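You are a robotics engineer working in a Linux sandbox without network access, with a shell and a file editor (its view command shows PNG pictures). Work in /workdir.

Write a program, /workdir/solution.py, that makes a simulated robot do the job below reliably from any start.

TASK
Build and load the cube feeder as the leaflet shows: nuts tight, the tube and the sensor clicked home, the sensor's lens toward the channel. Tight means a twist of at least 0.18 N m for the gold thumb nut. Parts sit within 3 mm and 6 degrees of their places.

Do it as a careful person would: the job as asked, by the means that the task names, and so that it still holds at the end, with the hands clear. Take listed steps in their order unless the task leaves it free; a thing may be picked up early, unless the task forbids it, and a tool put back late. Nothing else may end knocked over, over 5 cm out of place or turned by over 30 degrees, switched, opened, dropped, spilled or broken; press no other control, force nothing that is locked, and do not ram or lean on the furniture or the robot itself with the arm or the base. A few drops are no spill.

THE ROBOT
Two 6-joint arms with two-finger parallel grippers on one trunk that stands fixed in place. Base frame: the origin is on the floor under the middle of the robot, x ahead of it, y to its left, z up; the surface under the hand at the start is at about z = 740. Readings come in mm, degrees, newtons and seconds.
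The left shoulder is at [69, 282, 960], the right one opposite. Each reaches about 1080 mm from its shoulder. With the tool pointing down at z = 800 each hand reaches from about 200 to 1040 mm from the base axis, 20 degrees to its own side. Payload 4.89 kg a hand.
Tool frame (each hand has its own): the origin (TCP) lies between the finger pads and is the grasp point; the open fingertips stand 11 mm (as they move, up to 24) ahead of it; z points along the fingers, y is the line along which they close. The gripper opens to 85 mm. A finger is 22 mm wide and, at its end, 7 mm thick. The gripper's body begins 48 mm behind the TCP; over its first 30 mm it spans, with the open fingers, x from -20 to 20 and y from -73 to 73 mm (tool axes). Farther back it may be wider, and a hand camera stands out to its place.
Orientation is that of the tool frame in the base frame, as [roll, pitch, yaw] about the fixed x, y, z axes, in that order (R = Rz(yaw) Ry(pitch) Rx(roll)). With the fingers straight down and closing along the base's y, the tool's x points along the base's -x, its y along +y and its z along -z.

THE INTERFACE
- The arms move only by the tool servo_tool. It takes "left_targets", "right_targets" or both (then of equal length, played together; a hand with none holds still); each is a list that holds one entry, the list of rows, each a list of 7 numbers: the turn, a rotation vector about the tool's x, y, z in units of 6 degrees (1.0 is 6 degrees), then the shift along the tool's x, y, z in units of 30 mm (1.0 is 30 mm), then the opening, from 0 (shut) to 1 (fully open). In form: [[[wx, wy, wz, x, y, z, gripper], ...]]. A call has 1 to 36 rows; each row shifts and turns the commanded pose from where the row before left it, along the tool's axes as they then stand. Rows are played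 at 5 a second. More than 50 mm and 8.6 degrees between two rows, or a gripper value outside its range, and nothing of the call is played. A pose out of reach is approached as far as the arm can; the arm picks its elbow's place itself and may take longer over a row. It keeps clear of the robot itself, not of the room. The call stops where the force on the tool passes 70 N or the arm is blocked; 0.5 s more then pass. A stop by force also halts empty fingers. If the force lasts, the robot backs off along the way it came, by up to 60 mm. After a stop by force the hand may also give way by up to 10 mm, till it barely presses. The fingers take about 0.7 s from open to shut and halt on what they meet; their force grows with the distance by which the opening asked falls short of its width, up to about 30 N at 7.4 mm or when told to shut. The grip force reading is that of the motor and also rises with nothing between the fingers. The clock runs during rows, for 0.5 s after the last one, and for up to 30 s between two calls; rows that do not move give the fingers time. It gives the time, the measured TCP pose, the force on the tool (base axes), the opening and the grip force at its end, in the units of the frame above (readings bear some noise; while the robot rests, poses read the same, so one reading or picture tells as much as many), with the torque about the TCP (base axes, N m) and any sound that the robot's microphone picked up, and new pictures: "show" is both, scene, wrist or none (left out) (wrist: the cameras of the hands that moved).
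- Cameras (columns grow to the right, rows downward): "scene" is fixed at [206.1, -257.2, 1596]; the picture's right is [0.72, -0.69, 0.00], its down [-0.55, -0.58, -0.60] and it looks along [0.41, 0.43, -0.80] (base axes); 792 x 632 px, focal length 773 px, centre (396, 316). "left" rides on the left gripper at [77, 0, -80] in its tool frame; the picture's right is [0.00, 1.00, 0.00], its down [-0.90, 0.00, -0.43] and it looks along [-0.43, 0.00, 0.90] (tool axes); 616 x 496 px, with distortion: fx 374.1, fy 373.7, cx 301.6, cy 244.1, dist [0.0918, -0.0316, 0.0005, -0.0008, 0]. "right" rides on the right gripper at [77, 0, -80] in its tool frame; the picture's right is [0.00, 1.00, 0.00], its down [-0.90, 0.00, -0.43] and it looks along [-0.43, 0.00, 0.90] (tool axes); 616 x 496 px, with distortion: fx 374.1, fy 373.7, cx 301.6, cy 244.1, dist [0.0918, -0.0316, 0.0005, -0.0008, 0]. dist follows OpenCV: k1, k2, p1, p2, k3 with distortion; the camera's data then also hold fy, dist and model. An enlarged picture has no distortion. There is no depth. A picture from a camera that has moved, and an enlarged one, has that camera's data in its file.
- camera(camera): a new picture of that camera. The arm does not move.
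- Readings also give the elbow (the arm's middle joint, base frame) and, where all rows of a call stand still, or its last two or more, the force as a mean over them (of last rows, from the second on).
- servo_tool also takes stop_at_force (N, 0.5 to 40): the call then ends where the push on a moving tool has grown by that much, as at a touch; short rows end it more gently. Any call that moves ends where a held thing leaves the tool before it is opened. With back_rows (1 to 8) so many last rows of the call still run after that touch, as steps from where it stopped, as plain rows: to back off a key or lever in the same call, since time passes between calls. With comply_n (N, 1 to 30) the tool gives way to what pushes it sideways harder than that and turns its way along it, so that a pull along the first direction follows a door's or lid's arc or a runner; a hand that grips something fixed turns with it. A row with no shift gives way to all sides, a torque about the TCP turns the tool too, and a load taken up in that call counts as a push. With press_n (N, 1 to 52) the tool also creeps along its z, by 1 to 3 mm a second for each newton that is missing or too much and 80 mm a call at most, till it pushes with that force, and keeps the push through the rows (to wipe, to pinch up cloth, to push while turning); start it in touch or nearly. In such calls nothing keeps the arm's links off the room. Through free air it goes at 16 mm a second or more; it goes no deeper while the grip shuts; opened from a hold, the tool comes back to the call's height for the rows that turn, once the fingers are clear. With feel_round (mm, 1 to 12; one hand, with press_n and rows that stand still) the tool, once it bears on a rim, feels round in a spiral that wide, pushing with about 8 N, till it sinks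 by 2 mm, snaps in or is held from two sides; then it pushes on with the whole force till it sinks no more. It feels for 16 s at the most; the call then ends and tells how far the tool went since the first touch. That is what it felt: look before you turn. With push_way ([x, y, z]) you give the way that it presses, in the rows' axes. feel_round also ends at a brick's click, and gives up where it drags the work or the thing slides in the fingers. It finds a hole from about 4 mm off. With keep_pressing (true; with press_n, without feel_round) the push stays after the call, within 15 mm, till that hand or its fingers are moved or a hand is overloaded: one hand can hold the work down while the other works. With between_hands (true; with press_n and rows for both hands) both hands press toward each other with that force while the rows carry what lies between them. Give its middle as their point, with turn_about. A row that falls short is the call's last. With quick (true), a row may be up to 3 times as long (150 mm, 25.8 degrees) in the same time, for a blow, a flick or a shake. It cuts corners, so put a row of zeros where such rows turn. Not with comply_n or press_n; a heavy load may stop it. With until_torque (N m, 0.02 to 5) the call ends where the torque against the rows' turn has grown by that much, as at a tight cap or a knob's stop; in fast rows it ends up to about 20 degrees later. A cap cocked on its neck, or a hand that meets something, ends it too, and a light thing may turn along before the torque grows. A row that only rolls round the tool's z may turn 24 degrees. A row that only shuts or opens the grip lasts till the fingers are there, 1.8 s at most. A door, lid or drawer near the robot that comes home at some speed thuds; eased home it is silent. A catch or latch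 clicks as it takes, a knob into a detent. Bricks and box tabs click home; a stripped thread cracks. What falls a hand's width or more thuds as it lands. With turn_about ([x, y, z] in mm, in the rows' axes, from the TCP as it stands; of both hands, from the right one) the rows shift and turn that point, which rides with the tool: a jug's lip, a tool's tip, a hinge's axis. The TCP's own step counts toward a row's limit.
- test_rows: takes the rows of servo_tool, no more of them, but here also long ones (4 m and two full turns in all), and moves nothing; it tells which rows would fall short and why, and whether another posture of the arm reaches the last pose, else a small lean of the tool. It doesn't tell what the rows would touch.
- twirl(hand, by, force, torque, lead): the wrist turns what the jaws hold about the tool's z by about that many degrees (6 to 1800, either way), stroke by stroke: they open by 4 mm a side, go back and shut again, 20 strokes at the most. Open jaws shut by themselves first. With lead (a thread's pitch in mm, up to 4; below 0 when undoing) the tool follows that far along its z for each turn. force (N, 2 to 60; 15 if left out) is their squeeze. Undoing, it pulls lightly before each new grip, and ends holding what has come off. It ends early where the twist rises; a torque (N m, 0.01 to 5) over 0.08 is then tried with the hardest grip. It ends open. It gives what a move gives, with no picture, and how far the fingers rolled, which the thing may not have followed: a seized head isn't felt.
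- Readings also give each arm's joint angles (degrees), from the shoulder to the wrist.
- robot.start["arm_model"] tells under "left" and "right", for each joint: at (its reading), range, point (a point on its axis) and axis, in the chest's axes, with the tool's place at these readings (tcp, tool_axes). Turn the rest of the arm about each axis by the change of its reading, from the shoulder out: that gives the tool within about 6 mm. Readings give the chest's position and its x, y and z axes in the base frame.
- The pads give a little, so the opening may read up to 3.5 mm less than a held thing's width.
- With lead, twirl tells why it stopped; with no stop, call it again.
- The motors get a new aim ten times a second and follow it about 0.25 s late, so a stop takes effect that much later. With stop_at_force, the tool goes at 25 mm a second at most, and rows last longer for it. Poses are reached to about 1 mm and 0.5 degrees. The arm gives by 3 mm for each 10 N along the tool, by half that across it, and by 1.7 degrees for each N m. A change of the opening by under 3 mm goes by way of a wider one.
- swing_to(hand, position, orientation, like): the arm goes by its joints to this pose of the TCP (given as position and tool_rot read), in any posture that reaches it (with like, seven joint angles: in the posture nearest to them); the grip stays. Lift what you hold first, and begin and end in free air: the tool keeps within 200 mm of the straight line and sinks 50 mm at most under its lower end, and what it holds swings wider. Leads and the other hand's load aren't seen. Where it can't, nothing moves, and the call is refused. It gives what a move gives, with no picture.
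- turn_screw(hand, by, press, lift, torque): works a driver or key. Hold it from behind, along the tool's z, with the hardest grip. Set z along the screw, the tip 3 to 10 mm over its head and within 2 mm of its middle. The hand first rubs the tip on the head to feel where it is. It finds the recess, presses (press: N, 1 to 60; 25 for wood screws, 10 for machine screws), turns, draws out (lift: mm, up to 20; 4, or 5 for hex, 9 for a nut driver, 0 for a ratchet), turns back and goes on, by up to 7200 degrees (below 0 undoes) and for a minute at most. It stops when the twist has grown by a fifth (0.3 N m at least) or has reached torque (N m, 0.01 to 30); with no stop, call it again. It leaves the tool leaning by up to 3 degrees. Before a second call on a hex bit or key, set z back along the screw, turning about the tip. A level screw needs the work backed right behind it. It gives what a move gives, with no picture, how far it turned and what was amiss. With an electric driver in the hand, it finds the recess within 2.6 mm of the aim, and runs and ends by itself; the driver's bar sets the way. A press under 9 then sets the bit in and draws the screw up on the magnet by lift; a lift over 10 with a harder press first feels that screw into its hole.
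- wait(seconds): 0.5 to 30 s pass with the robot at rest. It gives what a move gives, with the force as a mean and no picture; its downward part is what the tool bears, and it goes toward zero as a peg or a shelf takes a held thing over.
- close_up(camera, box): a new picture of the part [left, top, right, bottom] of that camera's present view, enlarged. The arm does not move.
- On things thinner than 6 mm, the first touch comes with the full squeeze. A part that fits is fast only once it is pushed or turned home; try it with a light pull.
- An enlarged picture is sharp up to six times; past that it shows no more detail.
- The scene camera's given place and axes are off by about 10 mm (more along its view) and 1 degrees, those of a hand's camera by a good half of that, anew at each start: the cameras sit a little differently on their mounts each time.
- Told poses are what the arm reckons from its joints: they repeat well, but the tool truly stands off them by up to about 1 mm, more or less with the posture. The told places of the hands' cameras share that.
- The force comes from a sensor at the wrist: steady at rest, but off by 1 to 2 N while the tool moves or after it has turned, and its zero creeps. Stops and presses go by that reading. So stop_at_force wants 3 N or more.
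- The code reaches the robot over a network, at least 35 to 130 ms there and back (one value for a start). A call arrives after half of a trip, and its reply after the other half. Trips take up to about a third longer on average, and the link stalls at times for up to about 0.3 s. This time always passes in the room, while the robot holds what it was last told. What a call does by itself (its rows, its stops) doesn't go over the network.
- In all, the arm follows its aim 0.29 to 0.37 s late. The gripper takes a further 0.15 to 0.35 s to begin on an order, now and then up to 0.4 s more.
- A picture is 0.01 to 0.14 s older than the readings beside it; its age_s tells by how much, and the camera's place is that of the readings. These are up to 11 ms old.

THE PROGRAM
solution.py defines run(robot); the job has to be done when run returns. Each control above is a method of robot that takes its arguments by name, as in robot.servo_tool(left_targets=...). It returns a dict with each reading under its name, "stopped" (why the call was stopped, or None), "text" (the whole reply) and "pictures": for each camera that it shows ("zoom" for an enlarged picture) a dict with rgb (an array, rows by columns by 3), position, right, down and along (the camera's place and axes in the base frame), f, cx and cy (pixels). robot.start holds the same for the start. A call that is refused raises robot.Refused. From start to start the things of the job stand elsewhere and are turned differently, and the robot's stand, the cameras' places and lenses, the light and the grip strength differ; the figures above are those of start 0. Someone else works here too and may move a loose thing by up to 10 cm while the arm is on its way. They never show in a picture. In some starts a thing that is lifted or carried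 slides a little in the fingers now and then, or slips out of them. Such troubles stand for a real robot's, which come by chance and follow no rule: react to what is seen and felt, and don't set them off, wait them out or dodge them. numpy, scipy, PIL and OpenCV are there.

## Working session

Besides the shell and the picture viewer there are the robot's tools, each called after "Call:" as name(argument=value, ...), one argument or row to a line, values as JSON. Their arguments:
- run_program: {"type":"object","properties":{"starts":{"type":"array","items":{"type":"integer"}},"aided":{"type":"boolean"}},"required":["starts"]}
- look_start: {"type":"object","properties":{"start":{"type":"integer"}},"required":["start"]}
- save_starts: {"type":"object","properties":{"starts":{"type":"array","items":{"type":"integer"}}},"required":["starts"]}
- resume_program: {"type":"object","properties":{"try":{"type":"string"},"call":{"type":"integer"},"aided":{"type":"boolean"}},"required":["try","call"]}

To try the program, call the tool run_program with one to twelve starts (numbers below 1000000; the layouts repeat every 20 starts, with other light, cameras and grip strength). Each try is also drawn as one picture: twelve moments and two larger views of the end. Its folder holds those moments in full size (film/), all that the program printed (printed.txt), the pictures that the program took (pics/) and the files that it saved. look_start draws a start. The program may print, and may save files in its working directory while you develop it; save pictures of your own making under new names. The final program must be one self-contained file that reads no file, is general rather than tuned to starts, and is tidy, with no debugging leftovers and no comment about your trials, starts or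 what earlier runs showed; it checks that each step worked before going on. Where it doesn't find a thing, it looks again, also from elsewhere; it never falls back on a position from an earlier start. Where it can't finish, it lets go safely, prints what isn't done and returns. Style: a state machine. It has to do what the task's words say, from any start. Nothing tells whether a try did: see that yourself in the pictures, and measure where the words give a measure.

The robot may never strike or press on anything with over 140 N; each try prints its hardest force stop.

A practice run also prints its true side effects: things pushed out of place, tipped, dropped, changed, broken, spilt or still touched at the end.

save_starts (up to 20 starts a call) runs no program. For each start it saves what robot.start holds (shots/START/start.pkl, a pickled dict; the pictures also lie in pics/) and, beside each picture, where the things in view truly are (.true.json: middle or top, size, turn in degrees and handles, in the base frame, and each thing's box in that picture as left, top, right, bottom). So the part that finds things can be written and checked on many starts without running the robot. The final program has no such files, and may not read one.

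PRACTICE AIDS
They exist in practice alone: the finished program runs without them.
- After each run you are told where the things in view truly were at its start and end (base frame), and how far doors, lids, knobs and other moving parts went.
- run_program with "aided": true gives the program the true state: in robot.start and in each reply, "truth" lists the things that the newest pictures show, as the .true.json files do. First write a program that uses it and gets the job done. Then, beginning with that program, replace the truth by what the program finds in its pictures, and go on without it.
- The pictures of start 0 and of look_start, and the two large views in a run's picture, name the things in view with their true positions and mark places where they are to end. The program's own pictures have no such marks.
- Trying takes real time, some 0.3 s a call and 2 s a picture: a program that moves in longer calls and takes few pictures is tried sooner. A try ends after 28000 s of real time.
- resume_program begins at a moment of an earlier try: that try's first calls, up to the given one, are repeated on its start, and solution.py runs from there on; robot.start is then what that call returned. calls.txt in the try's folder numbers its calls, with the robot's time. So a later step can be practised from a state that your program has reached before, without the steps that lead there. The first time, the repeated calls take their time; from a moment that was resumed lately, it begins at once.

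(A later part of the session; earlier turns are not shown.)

```bash
cd /workdir; cat src/a_geom* src/b_shape* src/c_parts*
```

```text
import copy
import itertools
from collections import Counter
from dataclasses import dataclass
from enum import Enum, auto
from functools import cached_property, lru_cache

import cv2
import numpy as np
from scipy.optimize import least_squares
from scipy.spatial.transform import Rotation


# ---------------------------------------------------------------- poses
# Lengths are in mm and angles in degrees; a pose is a 4 x 4 matrix.

def shift(x=0.0, y=0.0, z=0.0):
    pose = np.eye(4)
    pose[:3, 3] = x, y, z
    return pose


def turn(x=0.0, y=0.0, z=0.0):
    """The pose that turns by a rotation vector."""
    pose = np.eye(4)
    pose[:3, :3] = cv2.Rodrigues(np.radians(np.array([x, y, z], float)))[0]
    return pose


def inverse(pose):
    back = np.eye(4)
    back[:3, :3] = pose[:3, :3].T
    back[:3, 3] = -pose[:3, 3] @ pose[:3, :3]
    return back


def apply(pose, points):
    return np.asarray(points, float) @ pose[:3, :3].T + pose[:3, 3]


def position(pose):
    return pose[:3, 3].copy()


def moved_to(pose, point):
    return shift(*(np.asarray(point) - pose[:3, 3])) @ pose


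def rotation_vector(pose):
    return Rotation.from_matrix(pose[:3, :3]).as_rotvec(degrees=True)


def angle_between(first, second):
    cosine = (np.sum(first[:3, :3] * second[:3, :3]) - 1) / 2
    return float(np.degrees(np.arccos(np.clip(cosine, -1, 1))))


def distance_between(first, second):
    return float(np.linalg.norm(first[:3, 3] - second[:3, 3]))


def near(first, second, distance, angle):
    return distance_between(first, second) < distance and angle_between(first, second) < angle


def heading(pose):
    return float(np.degrees(np.arctan2(pose[1, 0], pose[0, 0])))


def lean(pose):
    """The angle between a pose's z axis and the upward vertical."""
    return float(np.degrees(np.arccos(np.clip(pose[2, 2], -1, 1))))


def nudged(pose, change, pivot=(0, 0, 0)):
    """The pose shifted and turned (six numbers, outer axes) about one of its own points."""
    centre = apply(pose, pivot)
    return shift(*(centre + change[:3])) @ turn(*change[3:]) @ shift(*-centre) @ pose


def wrapped(angle):
    return (angle + 180) % 360 - 180


def unit(vectors):
    return vectors / (np.linalg.norm(vectors, axis=-1, keepdims=True) + 1e-12)


POINTING_DOWN = turn(y=180)     # the tool, fingers down, its camera on the robot's side


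# ---------------------------------------------------------------- shapes

def rectangle(x0, x1, y0, y1):
    return np.array([[x0, y0], [x1, y0], [x1, y1], [x0, y1]], float)


def square(side, x=0.0, y=0.0):
    return rectangle(x - side / 2, x + side / 2, y - side / 2, y + side / 2)


def circle(diameter, x=0.0, y=0.0):
    angles = np.linspace(0, 2 * np.pi, 23, endpoint=False)      # a prime number, out of step with any knurl
    return np.column_stack([x + diameter / 2 * np.cos(angles), y + diameter / 2 * np.sin(angles)])


@dataclass
class Block:
    """A convex solid: normals @ point <= offsets holds inside it."""
    corners: np.ndarray
    normals: np.ndarray
    offsets: np.ndarray
    painted: bool


class Shape:
    """A rigid thing as convex blocks and as points along its edges.

    Painted blocks bear the colour by which the thing is found.
    """

    def __init__(self, spacing):
        self.spacing = spacing
        self.blocks = []
        self._edges = []

    def edge(self, start, end, face, other_face, rounding=0.0, smooth=False):
        """An edge between two faces; a smooth one shows only in the outline."""
        count = max(1, int(np.linalg.norm(end - start) / self.spacing + 0.37))
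        for share in (np.arange(count) + 0.5) / count:
            self._edges.append([*(start + share * (end - start)), *unit(end - start),
                                *face, *other_face, smooth, rounding])

    @staticmethod
    def _sides(outline):
        runs = np.roll(outline, -1, axis=0) - outline
        return unit(np.column_stack([runs[:, 1], -runs[:, 0], np.zeros(len(runs))]))

    def loop(self, outline, z, facing=1, walls=False, rounding=0.0):
        """A level outline that faces up or down: a mark, a hole's rim or, with walls, a solid's."""
        corners = np.column_stack([outline, np.full(len(outline), z)])
        level = (0, 0, facing)
        for start, end, side in zip(corners, np.roll(corners, -1, axis=0), self._sides(outline)):
            self.edge(start, end, level, side if walls else level, rounding)
        return self

    def block(self, outline, z0, z1, painted=False):
        """A solid whose edges are not looked for."""
        sides = self._sides(outline)
        corners = np.array([[x, y, z] for z in (z0, z1) for x, y in outline])
        offsets = np.array([*np.sum(sides[:, :2] * outline, axis=1), z1, -z0])
        self.blocks.append(Block(corners, np.vstack([sides, [0, 0, 1], [0, 0, -1]]), offsets, painted))
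        return self

    def walls(self, outline, z0, z1, foot=True, rounding=0.0):
        """The edges of an upright solid."""
        sides, smooth = self._sides(outline), len(outline) > 8
        for (x, y), side, before in zip(outline, sides, np.roll(sides, 1, axis=0)):
            self.edge(np.array([x, y, z0]), np.array([x, y, z1]), side, before, 0.0 if smooth else rounding, smooth)
        if foot:
            self.loop(outline, z0, -1, True, rounding)
        return self.loop(outline, z1, 1, True, rounding)

    def prism(self, outline, z0, z1, painted=False, foot=True, rounding=0.0):
        return self.block(outline, z0, z1, painted).walls(outline, z0, z1, foot, rounding)

    def ring(self, outer, inner, z0, z1, painted=False):
        """A rectangular solid with a rectangular hole through it."""
        (x0, y0), (x1, y1), (u0, v0), (u1, v1) = outer[0], outer[2], inner[0], inner[2]
        for wall in ((x0, x1, y0, v0), (x0, x1, v1, y1), (x0, u0, y0, y1), (u1, x1, y0, y1)):
            self.block(rectangle(*wall), z0, z1, painted)
        return self.walls(outer, z0, z1)

    def join(self, other, pose):
        axes = pose[:3, :3].T
        for block in other.blocks:
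            normals = block.normals @ axes
            self.blocks.append(Block(apply(pose, block.corners), normals,
                                     block.offsets + normals @ pose[:3, 3], block.painted))
        if other._edges:
            table = other.table
            self._edges += np.column_stack([apply(pose, table[:, :3]), table[:, 3:6] @ axes, table[:, 6:9] @ axes,
                                            table[:, 9:12] @ axes, table[:, 12:]]).tolist()
        return self

    @cached_property
    def table(self):
        """One row for each edge point: place, direction, two face normals, smoothness, rounding."""
        return np.array(self._edges, float)

    @cached_property
    def corners(self):
        return np.vstack([block.corners for block in self.blocks])

    @cached_property
    def middle(self):
        return (self.corners.min(axis=0) + self.corners.max(axis=0)) / 2

    @cached_property
    def size(self):
        return np.ptp(self.corners, axis=0)

    @cached_property
    def radius(self):
        return float(np.linalg.norm(self.corners - self.middle, axis=1).max())

    def entries(self, eye, sights, grown=0.0):
        """For each block, at what multiple of each line of sight it is entered (all in the shape's frame)."""
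        found = []
        for block in self.blocks:
            rate = sights @ block.normals.T + 1e-12
            crossing = (block.offsets + grown - block.normals @ eye) / rate
            enter = np.where(rate < 0, crossing, 0).max(axis=1, initial=0)
            leave = np.where(rate > 0, crossing, np.inf).min(axis=1)
            found.append(np.where(enter < leave, enter, np.inf))
        return np.array(found)

    def hides(self, points, eye, grown=-0.15):
        return self.entries(eye, points - eye, grown).min(axis=0) < 1

    def seen_from(self, eye):
        """The rows of the edge points that show from a point in the shape's frame."""
        table = self.table
        sight = eye - table[:, :3]
        first = np.sum(sight * table[:, 6:9], axis=1) > 0
        second = np.sum(sight * table[:, 9:12], axis=1) > 0
        rows = np.flatnonzero(np.where(table[:, 12] > 0, first != second, first | second))
        return rows[~self.hides(table[rows, :3], eye)]

    def rounded(self, rows, eye):
        """Where these edge points appear to be, given that the edges are rounded off."""
        table = self.table[rows]
        first, second, sight = table[:, 6:9], table[:, 9:12], eye - table[:, :3]
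        grazed = unit(np.cross(table[:, 3:6], sight))
        grazed *= np.sign(np.sum(grazed * (first + second), axis=1, keepdims=True))
        outline = np.sum(sight * first, axis=1) * np.sum(sight * second, axis=1) < 0
        bulge = np.where(outline[:, None], grazed, unit(first + second))
        return table[:, :3] + table[:, 13:] * (bulge - first - second)

    def gaps(self, points):
        """How far each point (in the shape's frame) is from it, at the least."""
        return np.min([(points @ block.normals.T - block.offsets).max(axis=1) for block in self.blocks], axis=0)


# ---------------------------------------------------------------- the kit
# A part's origin is the middle of its foot. The feeder's x runs along the channel to the outlet.

FLOOR = 18      # the height of the channel's floor


def feeder_shape():
    shape = Shape(5).prism(rectangle(-104.3, 104.3, -74.3, 74.3), 0, 10.4, foot=False, rounding=0.9)
    channel = rectangle(-98, 99.7, -23.9, 23.9)
    shape.block(channel, 10.4, FLOOR).loop(channel, 10.4, -1, walls=True)
    shape.prism(rectangle(-98, -88.3, -13.9, 13.9), FLOOR, 44.3, painted=True)
    shape.ring(square(21, 74.85, 47.87), square(12.6, 74.85, 47.87), 10.4, 22)
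    arrow = np.array([(42.5, -3), (70, -3), (70, -9), (87.3, 0), (70, 9), (70, 3), (42.5, 3)])
    shape.loop(arrow - (0, 48.1), 10.4)
    for side in (-1, 1):
        wall = sorted((13.9 * side, 23.9 * side))
        shape.prism(rectangle(-98, 29.85, *wall), FLOOR, 44.3, foot=False)
        shape.prism(rectangle(29.85, 99.7, *wall), FLOOR, 25.3, foot=False)
        shape.prism(circle(18, 0, 56 * side), 10.4, 44.9, foot=False)
        shape.prism(circle(6, 0, 56 * side), 44.9, 63.8, foot=False)
        for end in (-1, 1):
            shape.prism(square(18, 113.7 * end, 50 * side), 0, 3.6, foot=False, rounding=0.9)
    return shape


def leaflet_shape():
    """The sheet leans back from the middle of its lower edge, along y; the wall stands behind it."""
    shape = Shape(8).join(Shape(8).prism(rectangle(-210, 210, 0, 303), -2, 0, painted=True, foot=False), SHEET)
    return shape.block(rectangle(-900, 900, 195, 250), 0, 900)


def pusher_shape():
    shape = Shape(2.5).prism(rectangle(-35, 35, -12.5, 12.5), 0, 24, painted=True, rounding=0.5)
    return shape.prism(circle(9.5, -23), 24, 35).prism(circle(18, -23), 35, 49.5)


def sensor_shape():
    shape = Shape(1.5).prism(square(11.6), 0, 14).prism(rectangle(-11, 11, -12, 12), 14, 44, painted=True, rounding=2.3)
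    triangle = np.array([(0, -8.3), (6.85, 7.3), (-6.85, 7.3)])
    shape.loop(triangle, 44.1).block(triangle, 44, 44.1)
    return shape.join(Shape(1.5).block(circle(11), 0, 0.1), shift(0, -12, 23.5) @ turn(x=90))


def bridge_shape():
    shape = Shape(3).ring(rectangle(-25, 25, -70, 70), square(27.5), 0, 8, painted=True)
    shape.ring(square(44.2), square(34.6), 8, 22, painted=True).loop(square(38.1), 22)
    return shape.loop(square(27.5), 0).loop(circle(7.75, 0, 56), 8).loop(circle(7.75, 0, -56), 8)


def nut_shape():
    return Shape(2).prism(circle(14), 0, 5, painted=True).prism(circle(25.5), 5, 15, painted=True).loop(circle(6.6), 15)


def tube_shape():
    return Shape(3).ring(square(34.2), square(27.5), 0, 62, painted=True).loop(square(27.5), 0)


def cube_shape():
    return Shape(2).prism(square(25), 0, 25, painted=True, rounding=0.8)


def weight_shape():
    shape = Shape(2).prism(square(25), 0, 18, rounding=0.8).prism(circle(8), 18, 28, painted=True)
    return shape.prism(circle(16), 28, 44.5, painted=True, rounding=1)


def stand_shape():
    return Shape(3).prism(square(50), 0, 5, painted=True).ring(square(21), square(12.6), 5, 17, painted=True)


SHEET = shift(z=1.5) @ turn(x=61)
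UPRIGHT = (np.eye(4),)
UPSIDE_DOWN = (turn(x=180),)
SIDEWAYS = (turn(x=90), turn(x=-90), turn(y=90), turn(y=-90))


@dataclass(frozen=True)
class Handle:
    """A place where a part can be gripped."""
    point: tuple
    width: float
    twist: int      # the jaws' turn about the part's z
    roll: int       # 90 where they close along its z
    flat: float     # how far from the point a pad still has a hold


def handles(points, width, twists, roll=0, flat=0.0):
    return tuple(Handle(point, width, twist, roll, flat) for point in points for twist in twists)


@dataclass(frozen=True, eq=False)
class Kind:
    name: str
    shape: Shape
    colour: str
    symmetry: int               # the turn about its z that leaves it the same
    rests: tuple = UPRIGHT      # the ways it may lie
    alike: tuple = UPRIGHT      # the ways up in which it is the same
    count: int = 1
    handles: tuple = ()         # by which it is fitted
    spare_handles: tuple = ()   # by which it is freed or stood up

    def same_poses(self, pose):
        """The poses that look like this one."""
        return [pose @ shift(*self.shape.middle) @ way @ turn(z=twist) @ shift(*-self.shape.middle)
                for way in self.alike for twist in range(0, 360, max(self.symmetry, 30))]

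    def right_way_up(self, pose):
        """Of the poses that look like this one, the most upright; a round thing gets a level y axis."""
        pose = min(self.same_poses(pose), key=lambda same: round(lean(same), 3))
        return pose @ turn(z=np.degrees(np.arctan2(pose[2, 1], pose[2, 0]))) if self.symmetry == ROUND else pose

    def turned_like(self, pose, other):
        """A pose of this kind, turned as its symmetry allows so as to be nearest to another."""
        twist = heading(inverse(pose) @ other)
        return pose @ turn(z=round(twist / self.symmetry) * self.symmetry)


ROUND = 1
ALONG_Y, ALONG_X = (0, 180), (90, 270)
QUARTERS = ALONG_Y + ALONG_X

FEEDER = Kind("feeder", feeder_shape(), "red", 360)
LEAFLET = Kind("leaflet", leaflet_shape(), "cream", 360)
STAND = Kind("sensor stand", stand_shape(), "tan", 90)
PUSHER = Kind("pusher", pusher_shape(), "blue", 360, UPRIGHT + SIDEWAYS,
              handles=handles([(-23, 0, 42)], 18, range(90, 271, 30)),
              spare_handles=handles([(x, 0, 12) for x in (-22, 0, 22)], 25, ALONG_Y, flat=7)
              + handles([(x, 0, 12) for x in (2, 22)], 24, ALONG_Y, roll=90, flat=7)
              + handles([(-23, 0, 42)], 18, QUARTERS))
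SENSOR = Kind("sensor", sensor_shape(), "green", 360, UPRIGHT + SIDEWAYS + UPSIDE_DOWN,
              handles=handles([(0, 0, 31)], 22, ALONG_X) + handles([(0, 0, 39)], 24, ALONG_Y),
              spare_handles=handles([(0, 0, 23), (0, 0, 35)], 22, ALONG_X, flat=5)
              + handles([(0, 0, 23), (0, 0, 35)], 24, ALONG_Y, flat=5) + handles([(0, 0, 22)], 44, ALONG_Y, roll=90))
BRIDGE = Kind("bridge", bridge_shape(), "orange", 180, UPRIGHT + SIDEWAYS[2:3] + UPSIDE_DOWN,
              handles=handles([(0, 0, 20)], 44.2, QUARTERS),
              spare_handles=handles([(0, y, 4) for y in (-56, -28, 0, 28, 56)], 50, ALONG_X)
              + handles([(0, 0, 20)], 44.2, QUARTERS))
NUT = Kind("nut", nut_shape(), "gold", ROUND, UPRIGHT + SIDEWAYS[2:3] + UPSIDE_DOWN, count=2,
           handles=handles([(0, 0, 13.5)], 25.5, range(0, 360, 30)),
           spare_handles=handles([(0, 0, 7), (0, 0, 12)], 25.5, range(0, 360, 30)))
TUBE = Kind("tube", tube_shape(), "glass", 90, UPRIGHT + SIDEWAYS[:1], UPRIGHT + UPSIDE_DOWN,
            handles=handles([(0, 0, 44)], 34.2, QUARTERS),
            spare_handles=handles([(0, 0, z) for z in (14, 31, 48)], 34.2, QUARTERS, flat=9)
            + handles([(0, 0, 31)], 62, ALONG_Y, roll=90, flat=9))
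CUBES = [Kind(f"{name} cube", cube_shape(), colour, 90, UPRIGHT, UPRIGHT + SIDEWAYS + UPSIDE_DOWN,
              handles=handles([(0, 0, 21)], 25, QUARTERS),
              spare_handles=handles([(0, 0, 12.5)], 25, QUARTERS, flat=9))
         for name, colour in (("purple", "purple"), ("white", "cream"), ("pink", "pink"))]
WEIGHT = Kind("weight", weight_shape(), "black", 90, UPRIGHT + SIDEWAYS[:1],
              handles=handles([(0, 0, 36)], 16, range(0, 360, 45)),
              spare_handles=handles([(0, 0, 9)], 25, QUARTERS, flat=5) + handles([(0, 0, 36)], 16, QUARTERS)
              + handles([(0, 0, 22.25)], 44.5, ALONG_Y, roll=90))
LOOSE_KINDS = [PUSHER, SENSOR, BRIDGE, NUT, STAND, TUBE, *CUBES, WEIGHT]


class Joint(Enum):
    LAID = auto()
    CLICKED = auto()
    SCREWED = auto()
    DROPPED = auto()


@dataclass(frozen=True)
class Step:
    """One step of the leaflet. The seat, and the rim that the part passes first, are in the frame of its base."""
    title: str
    kind: Kind
    joint: Joint
    base: Kind
    seat: tuple
    rim: float


PUSHER_PLACE = -51.4    # its middle, as the leaflet shows it
PUSHER_LEAD = 1.3       # it is set this much nearer to the tube, where it checks the first cube's bounce
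SHOVE = Step("first cube shoved under the tube", PUSHER, Joint.LAID, FEEDER, (PUSHER_PLACE + 2.6, 0, FLOOR), 44.5)
STEPS = [
    Step("pusher in the channel", PUSHER, Joint.LAID, FEEDER, (PUSHER_PLACE + PUSHER_LEAD, 0, FLOOR), 44.5),
    Step("sensor clicked into its socket", SENSOR, Joint.CLICKED, FEEDER, (74.85, 47.87, 10), 22),
    Step("bridge on the studs", BRIDGE, Joint.LAID, FEEDER, (0, 0, 45), 65),
    Step("first nut tight", NUT, Joint.SCREWED, FEEDER, (0, -56, 53), 65),
    Step("second nut tight", NUT, Joint.SCREWED, FEEDER, (0, 56, 53), 65),
    Step("tube clicked into the bridge", TUBE, Joint.CLICKED, BRIDGE, (0, 0, 8), 22),
    *(Step(f"{cube.name} in the tube", cube, Joint.DROPPED, BRIDGE, (0, 0, 25 * layer - 27), 70)
      for layer, cube in enumerate(CUBES)),
    Step("weight on the cubes", WEIGHT, Joint.LAID, BRIDGE, (0, 0, 47.3), 70),
]
```

```bash
cd /workdir; cat src/d_view* src/e_find*
```

```text
# ---------------------------------------------------------------- pictures

CONTRAST = np.array([[1 / 3, 1.0, 0.5], [1 / 3, 0.0, -1.0], [1 / 3, -1.0, 0.5]], np.float32)
EDGE_CONTRAST = 3.0
COLOURS = {     # hue and its tolerance, saturation range, brightness range; the table is a grey of 1
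    "red": (3, 8, 0.45, 1, 0.3, 9),
    "orange": (20, 9, 0.55, 1, 0.2, 9),
    "tan": (31, 7, 0.25, 0.55, 0.3, 9),
    "gold": (43, 10, 0.5, 1, 0.2, 9),
    "cream": (47, 28, 0.04, 0.25, 0.45, 9),
    "green": (128, 22, 0.25, 1, 0.2, 9),
    "glass": (205, 22, 0.05, 0.38, 0.45, 9),
    "blue": (215, 12, 0.4, 1, 0.2, 9),
    "purple": (270, 18, 0.25, 1, 0.2, 9),
    "pink": (338, 13, 0.22, 0.7, 0.3, 9),
    "black": (0, 180, 0, 0.4, 0, 0.5),
    "vivid": (0, 180, 0.45, 1, 0.3, 9),
}


class View:
    """One picture and the pose of its camera. tint is the table's colour in that camera."""

    def __init__(self, rgb, focal, centre, lens, pose, tint):
        self.rgb, self.focal, self.centre, self.lens, self.pose, self.tint = rgb, focal, centre, lens, pose, tint
        self.size = np.array(rgb.shape[1::-1])
        self.screens = []       # (shape, pose in the camera's frame) of what may hide things

    def about(self, point, radius, resolution):
        """The part of the picture about a point, at so many pixels per mm."""
        middle, half, scale = self.project(point), radius * self.scale_at(point), resolution / self.scale_at(point)
        low = np.clip(np.rint(middle - half), 0, self.size - 8).astype(int)
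        high = np.clip(np.rint(middle + half), low + 8, self.size).astype(int)
        rgb = cv2.resize(self.rgb[low[1]:high[1], low[0]:high[0]], None, fx=scale, fy=scale,
                         interpolation=cv2.INTER_AREA if scale < 1 else cv2.INTER_CUBIC)
        view = View(rgb, self.focal * scale, (self.centre - low + 0.5) * scale - 0.5, self.lens, self.pose, self.tint)
        view.screens = self.screens
        return view

    def pixels(self, points):
        """Where points in the camera's frame show."""
        flat = points[..., :2] / np.maximum(points[..., 2:], 1.0)
        if self.lens is not None:
            k1, k2, p1, p2, k3 = self.lens
            x, y = flat[..., 0], flat[..., 1]
            r2 = np.minimum(x * x + y * y, 1.5)
            gain = 1 + r2 * (k1 + r2 * (k2 + r2 * k3))
            flat = np.stack([x * gain + 2 * p1 * x * y + p2 * (r2 + 2 * x * x),
                             y * gain + 2 * p2 * x * y + p1 * (r2 + 2 * y * y)], axis=-1)
        return flat * self.focal + self.centre

    def project(self, points):
        return self.pixels(apply(inverse(self.pose), points))

    def rays(self, pixels):
        """Directions of sight in the base frame."""
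        flat = (np.asarray(pixels, float).reshape(-1, 2) - self.centre) / self.focal
        if self.lens is not None:
            flat = cv2.undistortPoints(flat[:, None], np.eye(3), self.lens)[:, 0]
        return unit(np.column_stack([flat, np.ones(len(flat))])) @ self.pose[:3, :3].T

    def on_level(self, pixels, z):
        """The points at height z that show at these pixels."""
        rays = self.rays(pixels)
        return self.pose[:3, 3] + rays * ((z - self.pose[2, 3]) / np.minimum(rays[:, 2:], -1e-3))

    def inside(self, pixels, border=0):
        return np.all((pixels >= border) & (pixels <= self.size - 1 - border), axis=-1)

    def scale_at(self, point):
        """Pixels per mm at a point."""
        return self.focal[0] / max(apply(inverse(self.pose), point)[2], 1.0)

    def behind(self, solids):
        """The same view, aware that these (shape, pose) may hide things."""
        view = copy.copy(self)
        view.screens = self.screens + [(shape, inverse(self.pose) @ pose) for shape, pose in solids]
        return view

    def screened(self, points):
        """Which points (in the camera's frame) lie behind a screen."""
        hidden = np.zeros(len(points), bool)
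        for shape, pose in self.screens:
            back = inverse(pose)
            hidden |= shape.hides(apply(back, points), back[:3, 3], grown=0.8)
        return hidden

    def shows(self, points):
        """Which points (in the base frame) are in plain view."""
        return self.inside(self.project(points)) & ~self.screened(apply(inverse(self.pose), points))

    def edge_points(self, shape, relative):
        """The edge points that show of a shape at a camera-frame pose, their pixels and their normals."""
        eye = inverse(relative)[:3, 3]
        rows = shape.seen_from(eye)
        own = shape.rounded(rows, eye)
        points = apply(relative, own)
        pixels = self.pixels(points)
        along = self.pixels(points + 0.1 * shape.table[rows, 3:6] @ relative[:3, :3].T) - pixels
        end_on = np.linalg.norm(along, axis=1) < 0.02 * self.focal[0] / np.maximum(points[:, 2], 1.0)
        keep = self.inside(pixels, 3) & ~end_on & (points[:, 2] > 10) & ~self.screened(points)
        self.rows = rows[keep]  #DEV
        return own[keep], pixels[keep], unit(along[keep, ::-1] * (1, -1))

    def sample(self, image, pixels):
        flat = pixels.reshape(len(pixels), -1, 2).astype(np.float32)
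        values = cv2.remap(image, flat[..., 0], flat[..., 1], cv2.INTER_LINEAR, borderMode=cv2.BORDER_REPLICATE)
        return values.reshape(pixels.shape[:-1] + image.shape[2:])

    @cached_property
    def smooth(self):
        return cv2.GaussianBlur(self.rgb, (0, 0), 0.9)

    @cached_property
    def tones(self):
        tones = cv2.cvtColor(np.maximum(cv2.GaussianBlur(self.rgb, (0, 0), 1.2), 1) / self.tint, cv2.COLOR_RGB2HSV)
        return cv2.split(tones)

    def coloured(self, colour):
        """Which pixels bear a colour."""
        hue, saturation, brightness = self.tones
        middle, tolerance, palest, deepest, darkest, lightest = COLOURS[colour]
        found = ((np.abs(wrapped(hue - middle)) <= tolerance) & (saturation >= palest) & (saturation <= deepest)
                 & (brightness >= darkest) & (brightness <= lightest))
        if colour == "cream":
            found |= (self.smooth.max(axis=2) > 240) & (saturation <= deepest)
        return found

    def changed_since(self, earlier, level):
        """Which pixels differ from those of an earlier picture from about the same place."""
        marks = self.size * rectangle(0.2, 0.8, 0.2, 0.7)
        warp = cv2.getPerspectiveTransform(np.float32(earlier.project(self.on_level(marks, level))), np.float32(marks))
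        old = cv2.warpPerspective(earlier.smooth, warp, self.size, borderMode=cv2.BORDER_REPLICATE)
        old *= np.median((self.smooth + 1) / (old + 1), axis=(0, 1))
        excess = np.maximum(self.smooth - cv2.dilate(old, None), cv2.erode(old, None) - self.smooth)
        return np.any(excess > 5 + 0.04 * old, axis=2)

    @cached_property
    def edge_maps(self):
        """For eight directions of the normal, how clearly an edge runs near each pixel (0 to 1)."""
        soft = cv2.transform(cv2.GaussianBlur(self.rgb, (0, 0), 1.3), CONTRAST.T)
        dx, dy = cv2.Sobel(soft, -1, 1, 0, scale=0.25), cv2.Sobel(soft, -1, 0, 1, scale=0.25)
        xx, xy, yy = (cv2.transform(product, np.ones((1, 3))) for product in (dx * dx, dx * dy, dy * dy))
        across = [np.sqrt(np.abs(float(np.cos(a) ** 2) * xx + float(np.sin(2 * a)) * xy + float(np.sin(a) ** 2) * yy))
                  for a in np.arange(8) * np.pi / 8]
        maps = []
        for index, slope in enumerate(across):
            crest = cv2.dilate(slope, np.ones((7, 7), np.uint8))
            maps.append(np.maximum(slope - 1.5 * across[index - 4], 0) / (crest + EDGE_CONTRAST))
        return np.array(maps)

    def mute_known_edges(self):
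        """Lets the edges of the screens count for little, so that a clear thing stands out before them."""
        for shape, relative in self.screens:
            if len(shape.table):
                table = shape.table[shape.seen_from(inverse(relative)[:3, 3])]
                ends = np.stack([self.pixels(apply(relative, table[:, :3] + way * shape.spacing * table[:, 3:6]))
                                 for way in (-0.6, 0.6)], axis=1)
                across, down = (ends[:, 1] - ends[:, 0]).T
                for index, edge_map in enumerate(self.edge_maps):
                    alike = np.abs(np.cos(np.arctan2(down, across) - index * np.pi / 8)) < 0.45
                    cv2.polylines(edge_map, list(np.rint(ends[alike]).astype(np.int32)), False, 0.15, thickness=4)

    def best_slide(self, shape, relative, span):
        """The shift in the picture, up to span pixels, that best lays a shape on edges, and its merit."""
        _, pixels, normals = self.edge_points(shape, relative)
        if len(pixels) < 8:
            return np.zeros(2), 0.0
        every = len(pixels) // 200 + 1
        pixels, normals = np.rint(pixels[::every]).astype(int), normals[::every]
        directions = np.rint(np.arctan2(normals[:, 1], normals[:, 0]) * 8 / np.pi).astype(int) % 8
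        steps = 2 * np.arange(-int(span / 2), int(span / 2) + 1)
        columns = np.clip(pixels[:, :1] + steps, 0, self.size[0] - 1)
        rows = np.clip(pixels[:, 1:] + steps, 0, self.size[1] - 1)
        merits = self.edge_maps[directions[:, None, None], rows[:, :, None], columns[:, None]].mean(axis=0)
        row, column = np.unravel_index(merits.argmax(), merits.shape)
        return np.array([steps[column], steps[row]], float), float(merits[row, column])

    def find_edges(self, pixels, normals, reach):
        """For each point the offset along its normal to the likeliest edge, and that edge's contrast."""
        steps = np.arange(-int(reach) - 3, int(reach) + 4)
        tangents = normals[:, ::-1] * (1, -1)
        grid = (pixels[:, None, None] + steps[:, None, None] * normals[:, None, None]
                + np.arange(-3, 3.1, 1.5)[:, None] * tangents[:, None, None])
        profile = self.sample(self.smooth, grid).mean(axis=2)
        slope = np.linalg.norm((profile[:, 2:] - profile[:, :-2]) @ CONTRAST, axis=2)
        before, here, after = slope[:, :-2], slope[:, 1:-1], slope[:, 2:]
        peaks = (here >= before) & (here > after)
        merit = peaks * np.sqrt(here) * np.exp(-0.5 * (steps[2:-2] / (0.8 * reach)) ** 2)
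        pick = np.arange(len(pixels)), merit.argmax(axis=1)
        bend = np.minimum(before[pick] - 2 * here[pick] + after[pick], -1e-6)
        offsets = steps[2:-2][pick[1]] + np.clip(0.5 * (before[pick] - after[pick]) / bend, -0.5, 0.5)
        return offsets, here[pick] * peaks[pick]


def fit_edges(sights, spread, reaches=(8, 5, 3, 2)):
    """Finds the numbers that lay shapes' edges on those in pictures.

    Each sight is (view, shape, placing), where placing(numbers) is the shape's pose in the camera's
    frame. The numbers start at zero and are expected within about spread of it (zero holds one fixed).
    Returns the numbers and, for each sight, the share of its edge points that met an edge.
    """
    spread = np.asarray(spread, float)
    free = np.flatnonzero(spread)
    numbers = np.zeros(len(spread))
    for reach in reaches:
        slopes, offsets, contrasts = [], [], []
        for view, shape, placing in sights:
            points, pixels, normals = view.edge_points(shape, placing(numbers))
            offset, contrast = view.find_edges(pixels, normals, reach) if len(points) else (np.zeros(0),) * 2
            tried = [view.pixels(apply(placing(numbers + 0.01 * step), points)) for step in np.eye(len(spread))[free]]
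            slopes.append(np.sum((np.array(tried) - pixels) * normals, axis=2).T / 0.01)
            offsets.append(offset)
            contrasts.append(contrast)
        slope, offset, contrast = np.vstack(slopes), np.concatenate(offsets), np.concatenate(contrasts)
        trust = np.clip((contrast - 0.6 * EDGE_CONTRAST) / (2 * EDGE_CONTRAST), 0, 1)
        prior = 4 / spread[free] ** 2
        change = np.zeros(len(free))
        for scale in np.geomspace(reach, max(0.5, reach / 5), 6):
            weight = trust / (1 + ((offset - slope @ change) / scale) ** 2) ** 2 / max(1.0, scale) ** 2
            change = np.linalg.solve(slope.T * weight @ slope + np.diag(prior),
                                     slope.T @ (weight * offset) - prior * numbers[free])
        numbers[free] += change
    shares = [float(np.mean((np.abs(offset - slope @ change) < 1.5) & (contrast > EDGE_CONTRAST)))
              if len(offset) > 8 else 0.0 for slope, offset, contrast in zip(slopes, offsets, contrasts)]
    return numbers, shares


# ---------------------------------------------------------------- finding things

TABLE_HEIGHT = 740.0            # as told; the feeder's foot gives it exactly
LYING = (8, 8, 0, 0, 0, 8)      # how far a fit may shift and turn a thing that lies flat
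STANDING = (2, 2, 1, 0, 0, 1)   # the same for a thing that is fixed
ASKEW = (8, 8, 12, 1, 1, 3)     # the same, as seen by a camera that is not yet calibrated
SLIDING = (0.5, 1, 4, 0, 0, 4)  # the same between the fingers, in the tool's axes
SWINGING = (4, 1, 4, 0.5, 8, 4)
PROPPED = (3, 3, 3, 4, 4, 4)    # the same for a thing that rests on others
TUMBLED = (5, 5, 5, 10, 10, 10)


@dataclass(eq=False)
class Thing:
    kind: Kind
    pose: np.ndarray
    edges: float = 1.0          # the share of its edges that a picture bore out
    colour: float = 1.0         # how well its colour filled its outline there
    ranged: bool = False        # whether it was seen from several sides

    @property
    def solid(self):
        return self.kind.shape, self.pose

    @property
    def middle(self):
        return apply(self.pose, self.kind.shape.middle)

    @property
    def corners(self):
        return apply(self.pose, self.kind.shape.corners)

    @property
    def merit(self):
        return self.edges + 0.5 * self.colour

    @property
    def sure(self):
        return self.edges > 0.5 and self.colour > 0.3 and self.merit > 0.9

    @property
    def likely(self):
        """Enough where the thing is expected: a clear or pale one needn't stand out by its colour there."""
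        return self.sure or self.edges > 0.7

    @property
    def doubtful(self):
        return not self.ranged and self.edges < (0.85 if lean(self.pose) > 5 else 0.75)


def colour_overlap(view, kind, pose):
    """Overlap (0 to 1) between where a thing at this pose would show its colour and where that shows."""
    outline = view.project(apply(pose, np.vstack([block.corners for block in kind.shape.blocks if block.painted])))
    low, high = outline.min(axis=0), outline.max(axis=0)
    pixels = low + (high - low) * np.array(list(itertools.product(np.linspace(-0.15, 1.15, 36), repeat=2)))
    pixels = np.rint(pixels[view.inside(pixels)]).astype(int)
    if len(pixels) < 20:
        return 0.0
    rays, eye = view.rays(pixels), position(view.pose)
    entries = kind.shape.entries(apply(inverse(pose), eye), rays @ pose[:3, :3])
    hit = np.isfinite(entries.min(axis=0))
    expected = hit & np.array([block.painted for block in kind.shape.blocks])[entries.argmin(axis=0)]
    reach = np.where(hit, entries.min(axis=0), 3000)
    plain = ~view.screened(rays @ view.pose[:3, :3] * reach[:, None])
    shown = view.coloured(kind.colour)[pixels[:, 1], pixels[:, 0]]
    vivid = hit & view.coloured("vivid")[pixels[:, 1], pixels[:, 0]]
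    return np.sum(expected & shown & plain) / max(np.sum((expected | shown | vivid) & plain), 20)


def refit(views, kind, pose, spread=LYING, reach=2.5):
    """The thing as it shows near a pose; its edges are looked for within reach (mm) of where they are due."""
    pivot = kind.shape.middle
    widest = np.clip(reach * views[0].scale_at(apply(pose, pivot)), 3, 30)
    sights = [(view, kind.shape, lambda change, back=inverse(view.pose): back @ nudged(pose, change, pivot))
              for view in views]
    numbers, edges = fit_edges(sights, spread, np.geomspace(widest, 2, 5))
    found = nudged(pose, numbers, pivot)
    return Thing(kind, found, np.mean(edges), np.mean([colour_overlap(view, kind, found) for view in views]))


def slid(view, kind, pose, span):
    """The pose shifted levelly, by up to span (mm), onto the edges that suit it best, and its merit."""
    middle = apply(pose, kind.shape.middle)
    slide, merit = view.best_slide(kind.shape, inverse(view.pose) @ pose, span * view.scale_at(middle))
    return merit, shift(*(view.on_level(view.project(middle) + slide, middle[2])[0] - middle)) @ pose


def best_match(view, kind, guesses, span, spread=LYING, kept=3):
    """The best fit of a kind, from rough guesses at its pose."""
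    middle = np.mean([apply(pose, kind.shape.middle) for pose in guesses], axis=0)
    small = view.about(middle, 2 * kind.shape.radius + span, max(50 / kind.shape.radius, 1.0))
    ranked = sorted((slid(small, kind, pose, span) for pose in guesses), key=lambda entry: -entry[0])
    rough = [refit([small], kind, pose, spread) for _, pose in ranked[:kept]]
    return max((refit([view], kind, thing.pose, spread, reach=1) for thing in rough), key=lambda thing: thing.merit)


def held_match(view, kind, tool, held):
    """The best fit of a part between the fingers, where it may have slid or swung since it lay at held."""
    relative, pivot = inverse(view.pose) @ tool, apply(inverse(held), (0, 0, 15))
    middle = apply(tool @ held, kind.shape.middle)
    scale = view.scale_at(middle)
    small = view.about(middle, 150, 2)

    def slid_along_pads(start):
        slide, merit = small.best_slide(kind.shape, relative @ start, 24)
        x, _, z = np.append(slide / 2, 0) @ relative[:3, :3]
        return merit, shift(x, 0, z) @ start

    def fitted(start, spread):
        numbers, (edges,) = fit_edges([(view, kind.shape, lambda change: relative @ nudged(start, change, pivot))],
                                      spread, np.geomspace(2 * scale, 2, 6))
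        pose = tool @ nudged(start, numbers, pivot)
        return Thing(kind, pose, edges, colour_overlap(view, kind, pose))

    def likelihood(thing):
        slide = np.linalg.norm(apply(thing.pose, pivot) - apply(tool @ held, pivot))
        return thing.merit - 0.005 * (slide + angle_between(thing.pose, tool @ held))

    sunk = [shift(*-drop * tool[2, :3] * (1, 0, 1)) @ held for drop in (0, 3.5, 7)]
    guesses = [nudged(start, np.array([0, 0, 0, 0, swing, 0]), pivot) for start in sunk[::2] for swing in range(-30, 31, 6)]
    ranked = sorted(map(slid_along_pads, guesses), key=lambda entry: -entry[0])
    straight = max((fitted(start, SLIDING) for start in sunk), key=likelihood)
    swung = max((fitted(start, SWINGING) for _, start in ranked[:4]), key=likelihood)
    held_match.last = straight, swung, likelihood(swung) - likelihood(straight)  #DEV
    clearly_swung = likelihood(swung) > likelihood(straight) + 0.12 and not near(swung.pose, straight.pose, 4, 4.5)
    return swung if clearly_swung else straight


def paint_of(kind):
    """The middle of a kind's painted blocks, and about how large an area they show."""
    corners = np.vstack([block.corners for block in kind.shape.blocks if block.painted])
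    sides = np.sort(np.ptp(corners, axis=0))
    return (corners.min(axis=0) + corners.max(axis=0)) / 2, sides[1] * sides[2]


def blobs(mask):
    """The pixels of each patch of a mask."""
    mask = mask.astype(np.uint8)
    for way in (cv2.MORPH_CLOSE, cv2.MORPH_OPEN):
        mask = cv2.morphologyEx(mask, way, None)
    _, labels, stats, _ = cv2.connectedComponentsWithStats(mask)
    return [np.argwhere(labels.T == label) for label in np.flatnonzero(stats[:, cv2.CC_STAT_AREA] > 20) if label]


def patches(view, kind, level):
    """Points where a patch of a kind's colour and size shows against a free level, likeliest first."""
    middle, area = paint_of(kind)
    found = []
    for pixels in blobs(view.coloured(kind.colour)):
        pixel = pixels.mean(axis=0)
        point = view.on_level(pixel, level + middle[2])[0]
        size = len(pixels) / view.scale_at(point) ** 2 / area
        whole = view.inside(pixel, kind.shape.radius * view.scale_at(point))
        if 0.12 < size < 3.5 and whole and view.shows(view.on_level(pixel, level + 2))[0]:
            found.append((abs(np.log(size)), point))
    return [point for _, point in sorted(found, key=lambda entry: entry[0])]


def turnings(kind, rest, step):
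    """A way of lying, turned about the vertical in every way that makes a difference."""
    return [turn(z=angle) @ rest for angle in range(0, kind.symmetry if abs(rest[2, 2]) > 0.5 else 360, step)]


def resting(kind, rest):
    """The pose of a thing that lies in one of its ways on the level z = 0."""
    return shift(z=-apply(rest, kind.shape.corners)[:, 2].min()) @ rest


def identify(view, kind, point, level):
    """The best account of a patch as a thing of this kind that rests on a level."""
    pixel, paint = view.project(point), paint_of(kind)[0]
    matches = []
    for rest in kind.rests:
        rest = shift(z=level) @ resting(kind, rest)
        place = view.on_level(pixel, apply(rest, paint)[2])[0]
        guesses = [moved_to(way, place) @ shift(*-paint)
                   for way in turnings(kind, rest, 5 if kind.shape.radius > 60 else 10)]
        matches.append(best_match(view, kind, guesses, span=8))
    return max(matches, key=lambda thing: thing.merit)


def locate(views, kind, point):
    """The best fit of a kind that lies anyhow near a point: matched in the first view, ranged by the others."""
    shape = kind.shape
    coarse, fine = ([view.about(point, 2 * shape.radius + 25, max(pixels / shape.radius, pixels / 50)) for view in views]
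                    for pixels in (30, 60))
    for view in coarse:
        view.mute_known_edges()

    def plainness(pose):
        return views[0].shows(apply(pose, (shape.corners + shape.middle) / 2)).mean()

    def support(pose):
        return sum(view.best_slide(shape, inverse(view.pose) @ pose, 2)[1] for view in coarse[1:]) * plainness(pose)

    def ranged(pose):
        pose = refit(fine[:1], kind, pose, TUMBLED, reach=shape.radius / 8).pose
        sight = unit(apply(pose, shape.middle) - position(views[0].pose))
        return refit(fine, kind, max((shift(*sight * way) @ pose for way in range(-36, 37, 3)), key=support), TUMBLED)

    tilts = [turn(x, y) for x, y in itertools.product(range(-36, 37, 12), repeat=2) if np.hypot(x, y) < 45]
    guesses = [slid(coarse[0], kind, moved_to(tilt @ way, point) @ shift(*-shape.middle), shape.radius / 2 + 8)
               for rest in kind.rests for way in turnings(kind, rest, 12) for tilt in tilts]
    guesses.sort(key=lambda guess: -guess[0] * plainness(guess[1]))
    rough = sorted((ranged(pose) for _, pose in guesses[:40]), key=lambda thing: -thing.merit * plainness(thing.pose))
    return max((refit(views, kind, thing.pose, TUMBLED, reach=1) for thing in rough[:4]), key=lambda thing: thing.merit)


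def foot_line(view, seat):
    """How far toward the outlet of its seat the first cube stands, by its foot on the floor; None if it doesn't show."""
    offsets = np.arange(-6, 12, 0.2)
    floor = apply(seat, [[(12.5 + x, y, 0) for y in range(-8, 9)] for x in offsets])
    _, green, blue = (view.sample(view.smooth, view.project(floor)).mean(axis=1) / view.tint).T
    fall = (blue - green)[:-6] - (blue - green)[6:]
    return offsets[3 + fall.argmax()] if fall.max() > 0.04 else None


def find_leaflet(views, feeder):
    """The leaflet, which stands beyond the feeder and faces the robot; None if it doesn't show."""
    rim = [((x, 0, 0), (0, 10, 0)) for x in range(-200, 201, 20)]
    rim += [((210 * side, y, 0), (-10 * side, 0, 0)) for side in (-1, 1) for y in range(10, 200, 20)]
    places, inward = np.array(rim, float).transpose(1, 0, 2)
    feet = position(feeder) + list(itertools.product(range(90, 400, 10), range(-300, 301, 12), [0]))
    papers = [cv2.GaussianBlur(view.coloured(LEAFLET.colour).astype(np.float32), (0, 0), 3) for view in views]
    trials = []
    for angle in range(-120, -59, 4):
        merits = np.zeros(len(feet))
        for view, paper in zip(views, papers):
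            within, without = (view.project(feet[:, None] + apply(turn(z=angle) @ SHEET, places + way * inward))
                               for way in (1, -1))
            merits += np.sum((view.sample(paper, within) - view.sample(paper, without)) * view.inside(without), axis=1)
        trials.append((merits.max(), shift(*feet[merits.argmax()]) @ turn(z=angle)))
    merit, pose = max(trials, key=lambda trial: trial[0])
    print("leaflet merit", merit)  #DEV
    return refit(views, LEAFLET, pose, reach=6) if merit > 12 else None
```

```bash
cd /workdir; cat src/f_hand* src/g_arm*
```

```text
# ---------------------------------------------------------------- the gripper

FULL_OPENING = 85.0


def fingertip(opening):
    """How far ahead of the TCP the fingertips stand; they swing on links."""
    return np.sqrt(57.15 ** 2 - (opening / 2 - 5.6) ** 2) - 32.55


def finger_boxes(opening):
    """The fingers as boxes (x0, x1, y0, y1, z0, z1) in the tool's frame."""
    tip, half = fingertip(opening), opening / 2
    boxes = []
    for side in (-1, 1):
        for width, inner, outer, back, front in ((11, 0, 6.6, 6.5, 0), (11, 0, 13.5, 43, 6.5), (18, 3, 31, 72, 43)):
            boxes.append((-width, width, *sorted((side * (half + inner), side * (half + outer))), tip - back, tip - front))
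    return boxes


BODY_BOXES = [(-20, 20, -73, 73, -80, -48), (-56, 40, -40, 40, -125, -80), (40, 100, -15, 15, -120, -78),
              (-40, 40, -40, 40, -205, -125), (-55, 55, -55, 55, -300, -205)]


@lru_cache(maxsize=None)
def finger_shape(opening):
    shape = Shape(1)
    for *outline, z0, z1 in finger_boxes(opening):
        shape.block(rectangle(*outline), z0, z1)
    return shape


def box_points(box, spacing):
    """Points on a box's faces."""
    axes = [np.linspace(low, high, int(np.ceil((high - low) / spacing)) + 1) for low, high in zip(box[::2], box[1::2])]
    points = np.array(list(itertools.product(*axes)))
    return points[np.any((points == box[::2]) | (points == box[1::2]), axis=1)]


@lru_cache(maxsize=None)
def gripper_points(*openings):
    """Points all over the gripper, with its fingers at each of these openings."""
    fingers = [box_points(box, 8) for opening in openings for box in finger_boxes(opening)]
    return np.vstack(fingers + [box_points(box, 22) for box in BODY_BOXES])


# The open tool aslant, with one fingertip resting on the level z = 0 and reaching along -x as far as the origin.
POKING = (shift(z=22 * np.sin(np.radians(55))) @ POINTING_DOWN @ turn(y=55)
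          @ shift(-11, -FULL_OPENING / 2 - 5, -fingertip(FULL_OPENING)))


@dataclass(frozen=True, eq=False)
class Grip:
    pose: np.ndarray        # the tool in the part's frame
    width: float
    flaw: float             # what speaks against it


def grip_on(handle, pitch, depth, offset=0.0, flaw=0.0):
    """The grip with the fingertips so deep past a handle's point, and the pads so far to one side of it."""
    return Grip(shift(*handle.point) @ turn(z=handle.twist) @ turn(x=handle.roll) @ POINTING_DOWN @ turn(y=pitch)
                @ shift(offset, 0, depth - fingertip(handle.width)), handle.width, flaw)


def fitting_grips(kind, pitches):
    """The grips by which a part goes to its seat. A slanting one is shallower, to keep the pads' corners clear."""
    return [grip_on(handle, pitch, 9 - 6 * abs(np.sin(np.radians(2 * pitch))))
            for pitch in pitches for handle in kind.handles]


@lru_cache(maxsize=None)
def spare_grips(kind):
    """The grips from all sides in which nothing but the pads touches the part."""
    grips = [grip_on(handle, pitch, depth, offset, max(9 - depth - handle.flat, 0) / 3 + abs(offset) / 4
                     + np.linalg.norm(handle.point - kind.shape.middle) / 15)
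             for handle in kind.spare_handles for pitch in range(0, 360, 10)
             for depth, offset in ((8, 0), (5, 0), (2.5, 0), (2.5, 4), (2.5, -4), (-2, 0), (-6, 0))
             if depth + handle.flat >= 2.5]
    return [grip for grip in grips if kind.shape.gaps(apply(grip.pose, gripper_points(round(grip.width) + 2))).min() > 0]


# ---------------------------------------------------------------- one arm

LEAST_LEAN = 123     # of the tool's z from the upward vertical


class Setback(Exception):
    """Something went otherwise than planned."""


class Arm:
    def __init__(self, robot, name):
        self.robot, self.name, self.reply = robot, name, robot.start
        self.side = 1 if name == "left" else -1
        self.home = shift(480, 480 * self.side, 1060) @ POINTING_DOWN
        self.aim = self.pose            # where the rows have left the tool, which strays a little from there
        self.opening = FULL_OPENING     # as last asked for
        self.heard_click = False

        model = robot.start["arm_model"][name]
        joints, across, along = np.array(model["point"]), model["axis"][1], model["axis"][6]
        wrist = model["tcp"] - joints[5]
        self.shoulder = joints[0] + robot.start["chest position"]
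        self.offset = (joints[5] - joints[0]) @ across
        self.length = np.linalg.norm(np.cross(np.diff(joints[2:5], axis=0), across), axis=1).sum()
        self.wrist_link, self.tool_length = np.linalg.norm(np.cross(wrist, along)), abs(wrist @ along)

        self.tint = np.full(3, 128, np.float32)
        self.correction = np.eye(4)     # the camera's true pose in the frame of its told pose
        self.first_picture = robot.start["pictures"][name]
        self.mount = inverse(self.pose) @ told_pose(self.first_picture)

    # readings

    def reading(self, name):
        return np.array(self.reply[f"{self.name}_{name}"], float)

    @property
    def pose(self):
        roll, pitch, yaw = self.reading("tool_rot")
        return shift(*self.reading("position")) @ turn(z=yaw) @ turn(y=pitch) @ turn(x=roll)

    @property
    def width(self):
        return float(self.reading("width"))

    @property
    def holds(self):
        return self.opening == 0 and self.width > 4

    # reach

    def posture(self, pose):
        """The heading of the arm's plane, and the point where the forearm ends."""
        wrist = apply(pose, (0, 0, -self.tool_length)) - self.shoulder
        angle = np.arctan2(wrist[1], wrist[0]) - np.arcsin(np.clip(self.offset / np.hypot(*wrist[:2]), -1, 1))
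        forward = unit(np.cross(pose[:3, 2], (-np.sin(angle), np.cos(angle), 0)))
        return np.degrees(angle), self.shoulder + wrist - self.wrist_link * forward

    def stretch(self, pose):
        """The share of its length to which the arm is stretched."""
        span = np.sum((self.posture(pose)[1] - self.shoulder) ** 2) - self.offset ** 2
        return np.sqrt(max(span, 0)) / self.length

    def coordinates(self, pose):
        """Position, slant about x and y, and yaw; a straight line in these never winds the wrist up."""
        axis = np.cross((0, 0, -1), pose[:3, 2])
        slant = unit(axis) * (180 - lean(pose))
        bearing = self.posture(pose)[0]
        yaw = bearing + wrapped(heading(turn(*-slant) @ pose @ POINTING_DOWN) - bearing)
        return np.array([*position(pose), *slant[:2], yaw])

    def winding(self, pose):
        """About how far the last joint is from its middle."""
        return self.coordinates(pose)[5] - self.posture(pose)[0]

    def reaches(self, pose, slack=0.0):
        return (lean(pose) > LEAST_LEAN - 4 * slack and 0.3 < self.stretch(pose) < 0.975 + 0.012 * slack
                and abs(self.winding(pose)) < 160 + 8 * slack)

    def effort(self, pose):
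        """How awkward a pose is for this arm."""
        return (self.winding(pose) / 130) ** 2 + 10 * max(self.stretch(pose) - 0.88, 0)

    def path(self, waypoints, stride=45.0, swing=8.0):
        """Poses a row apart, from where the tool is through the waypoints."""
        poses = [self.aim]
        for waypoint in waypoints:
            start, end = self.coordinates(poses[-1]), self.coordinates(waypoint)
            count = max(np.linalg.norm((end - start)[:3]) / stride, np.linalg.norm((end - start)[3:]) / swing * 1.2)
            for x, y, z, slant_x, slant_y, yaw in np.linspace(start, end, int(np.ceil(count)) + 1)[1:]:
                poses.append(shift(x, y, z) @ turn(slant_x, slant_y) @ turn(z=yaw) @ POINTING_DOWN)
        return poses

    # moves

    def call(self, control, **arguments):
        """Calls one of the robot's controls; returns why it stopped early, or None."""
        self.reply = getattr(self.robot, control)(**arguments)
        self.aim = self.pose
        sounds = " ".join(line for line in self.reply["text"].splitlines() if line.startswith("heard"))
        self.heard_click |= "snap" in sounds or "click" in sounds
        return self.reply["stopped"]

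    def play(self, poses, rest=0, **options):
        """Moves through the poses and stands still for some rows; returns why it stopped early, or None."""
        steps = [inverse(before) @ after for before, after in itertools.pairwise(poses)] + [np.eye(4)] * rest
        rows = np.array([[*rotation_vector(step) / 6, *position(step) / 30, self.opening / FULL_OPENING]
                         for step in steps]).tolist()
        held, stopped = self.holds, None
        while rows and not stopped:
            stopped = self.call("servo_tool", **{f"{self.name}_targets": [rows[:36]]}, **options)
            rows = rows[36:]
        if held and not self.holds:
            raise Setback("the fingers are empty")
        if not stopped and near(self.pose, poses[-1], 2, 1):
            stray, doubt = inverse(poses[-1]) @ self.pose, min(0.3 + distance_between(poses[0], poses[-1]) / 250, 1)
            self.aim = poses[-1] @ shift(*doubt * position(stray)) @ turn(*0.3 * rotation_vector(stray))
        return stopped

    def move(self, *waypoints, stride=45.0):
        """Moves through free air."""
        for route in (waypoints, waypoints[-1:]):
            if stopped := self.play(self.path(route, stride), rest=2):
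                raise Setback(f"the move was stopped: {stopped}")
            if near(self.pose, waypoints[-1], 5, 3):
                return
        raise Setback("the move fell short")

    def feel_to(self, pose, force=5.0, stride=2.0):
        """Moves slowly toward a pose; tells whether it met something on the way."""
        return bool(self.play(self.path([pose], stride, swing=2), rest=1, stop_at_force=force))

    def press(self, force, poses=None, **options):
        """Presses straight down, on the spot or along some poses."""
        self.play(poses or [self.aim], rest=6, press_n=force, push_way=(-self.pose[2, :3]).tolist(), **options)

    def set_jaws(self, opening):
        self.opening = float(min(opening, FULL_OPENING))
        self.play([self.aim], rest=1)

    def loosen(self):
        """Opens the fingers gently, so that what they hold gets no push."""
        openings = np.clip(self.width + np.array([-6, -2.5, 1, 4.5, 10]), 0, FULL_OPENING).tolist()
        self.opening = openings[-1]
        self.call("servo_tool", **{f"{self.name}_targets": [[[0] * 6 + [width / FULL_OPENING] for width in openings]]})

    # the hand's camera

    def view_of(self, picture, told):
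        lens = picture.get("dist")
        view = View(np.asarray(picture["rgb"], np.float32), np.array([picture["f"], picture.get("fy") or picture["f"]]),
                    np.array([picture["cx"], picture["cy"]]) - 0.5, None if lens is None else np.array(lens, float),
                    moved_to(told, position(self.pose @ self.mount)) @ self.correction, self.tint)
        return view.behind([(finger_shape(round(self.width)), self.pose)])

    def look(self):
        picture = self.robot.camera(camera=self.name)["pictures"][self.name]
        return self.view_of(picture, told_pose(picture))

    def look_closely(self, point, radius):
        """An enlarged picture of a thing of this radius at a point, and of what lies about it."""
        half = max(1.2 * radius, 55)
        wide = self.view_of(self.first_picture, self.pose @ self.mount)
        reach = wide.size * np.clip(half * wide.scale_at(point) / wide.size[1], 0.09, 0.5)
        middle = np.clip(wide.project(point), reach, wide.size - reach)
        box = [round(value) for value in (*(middle - reach), *(middle + reach))]
        picture = self.robot.close_up(camera=self.name, box=box)["pictures"]["zoom"]
        return self.view_of(picture, told_pose(picture))

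    def viewpoint(self, point, distance, yaw=0.0, pitch=0.0):
        """The tool's pose from which the camera sees a point well clear of the fingers."""
        sight = apply(self.mount @ self.correction @ turn(x=10), (0, 0, distance))
        return shift(*point) @ turn(z=yaw) @ POINTING_DOWN @ turn(y=pitch) @ shift(*-sight)


def told_pose(picture):
    pose = shift(*picture["position"])
    axes = np.column_stack([picture["right"], picture["down"], picture["along"]])
    pose[:3, :3] = Rotation.from_matrix(axes).as_matrix()
    return pose


def calibrated(sightings):
    """From (camera pose, feeder pose) pairs: the camera's correction, the feeder's pose and the misfit (mm)."""
    marks = np.array(list(itertools.product((-80, 80), (-55, 55), (10, 45))), float)
    first = sightings[0][1]
    level = shift(*position(first)) @ turn(z=heading(first))

    def unpacked(numbers):
        return nudged(np.eye(4), numbers[:6]), shift(*numbers[6:9]) @ level @ turn(z=numbers[9])

    def misfits(numbers):
        correction, feeder = unpacked(numbers)
        return np.ravel([apply(camera @ correction @ inverse(camera) @ seen, marks) - apply(feeder, marks)
                         for camera, seen in sightings])

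    result = least_squares(misfits, np.zeros(10), loss="soft_l1", f_scale=0.3)
    return *unpacked(result.x), float(np.sqrt(np.mean(result.fun ** 2)))
```

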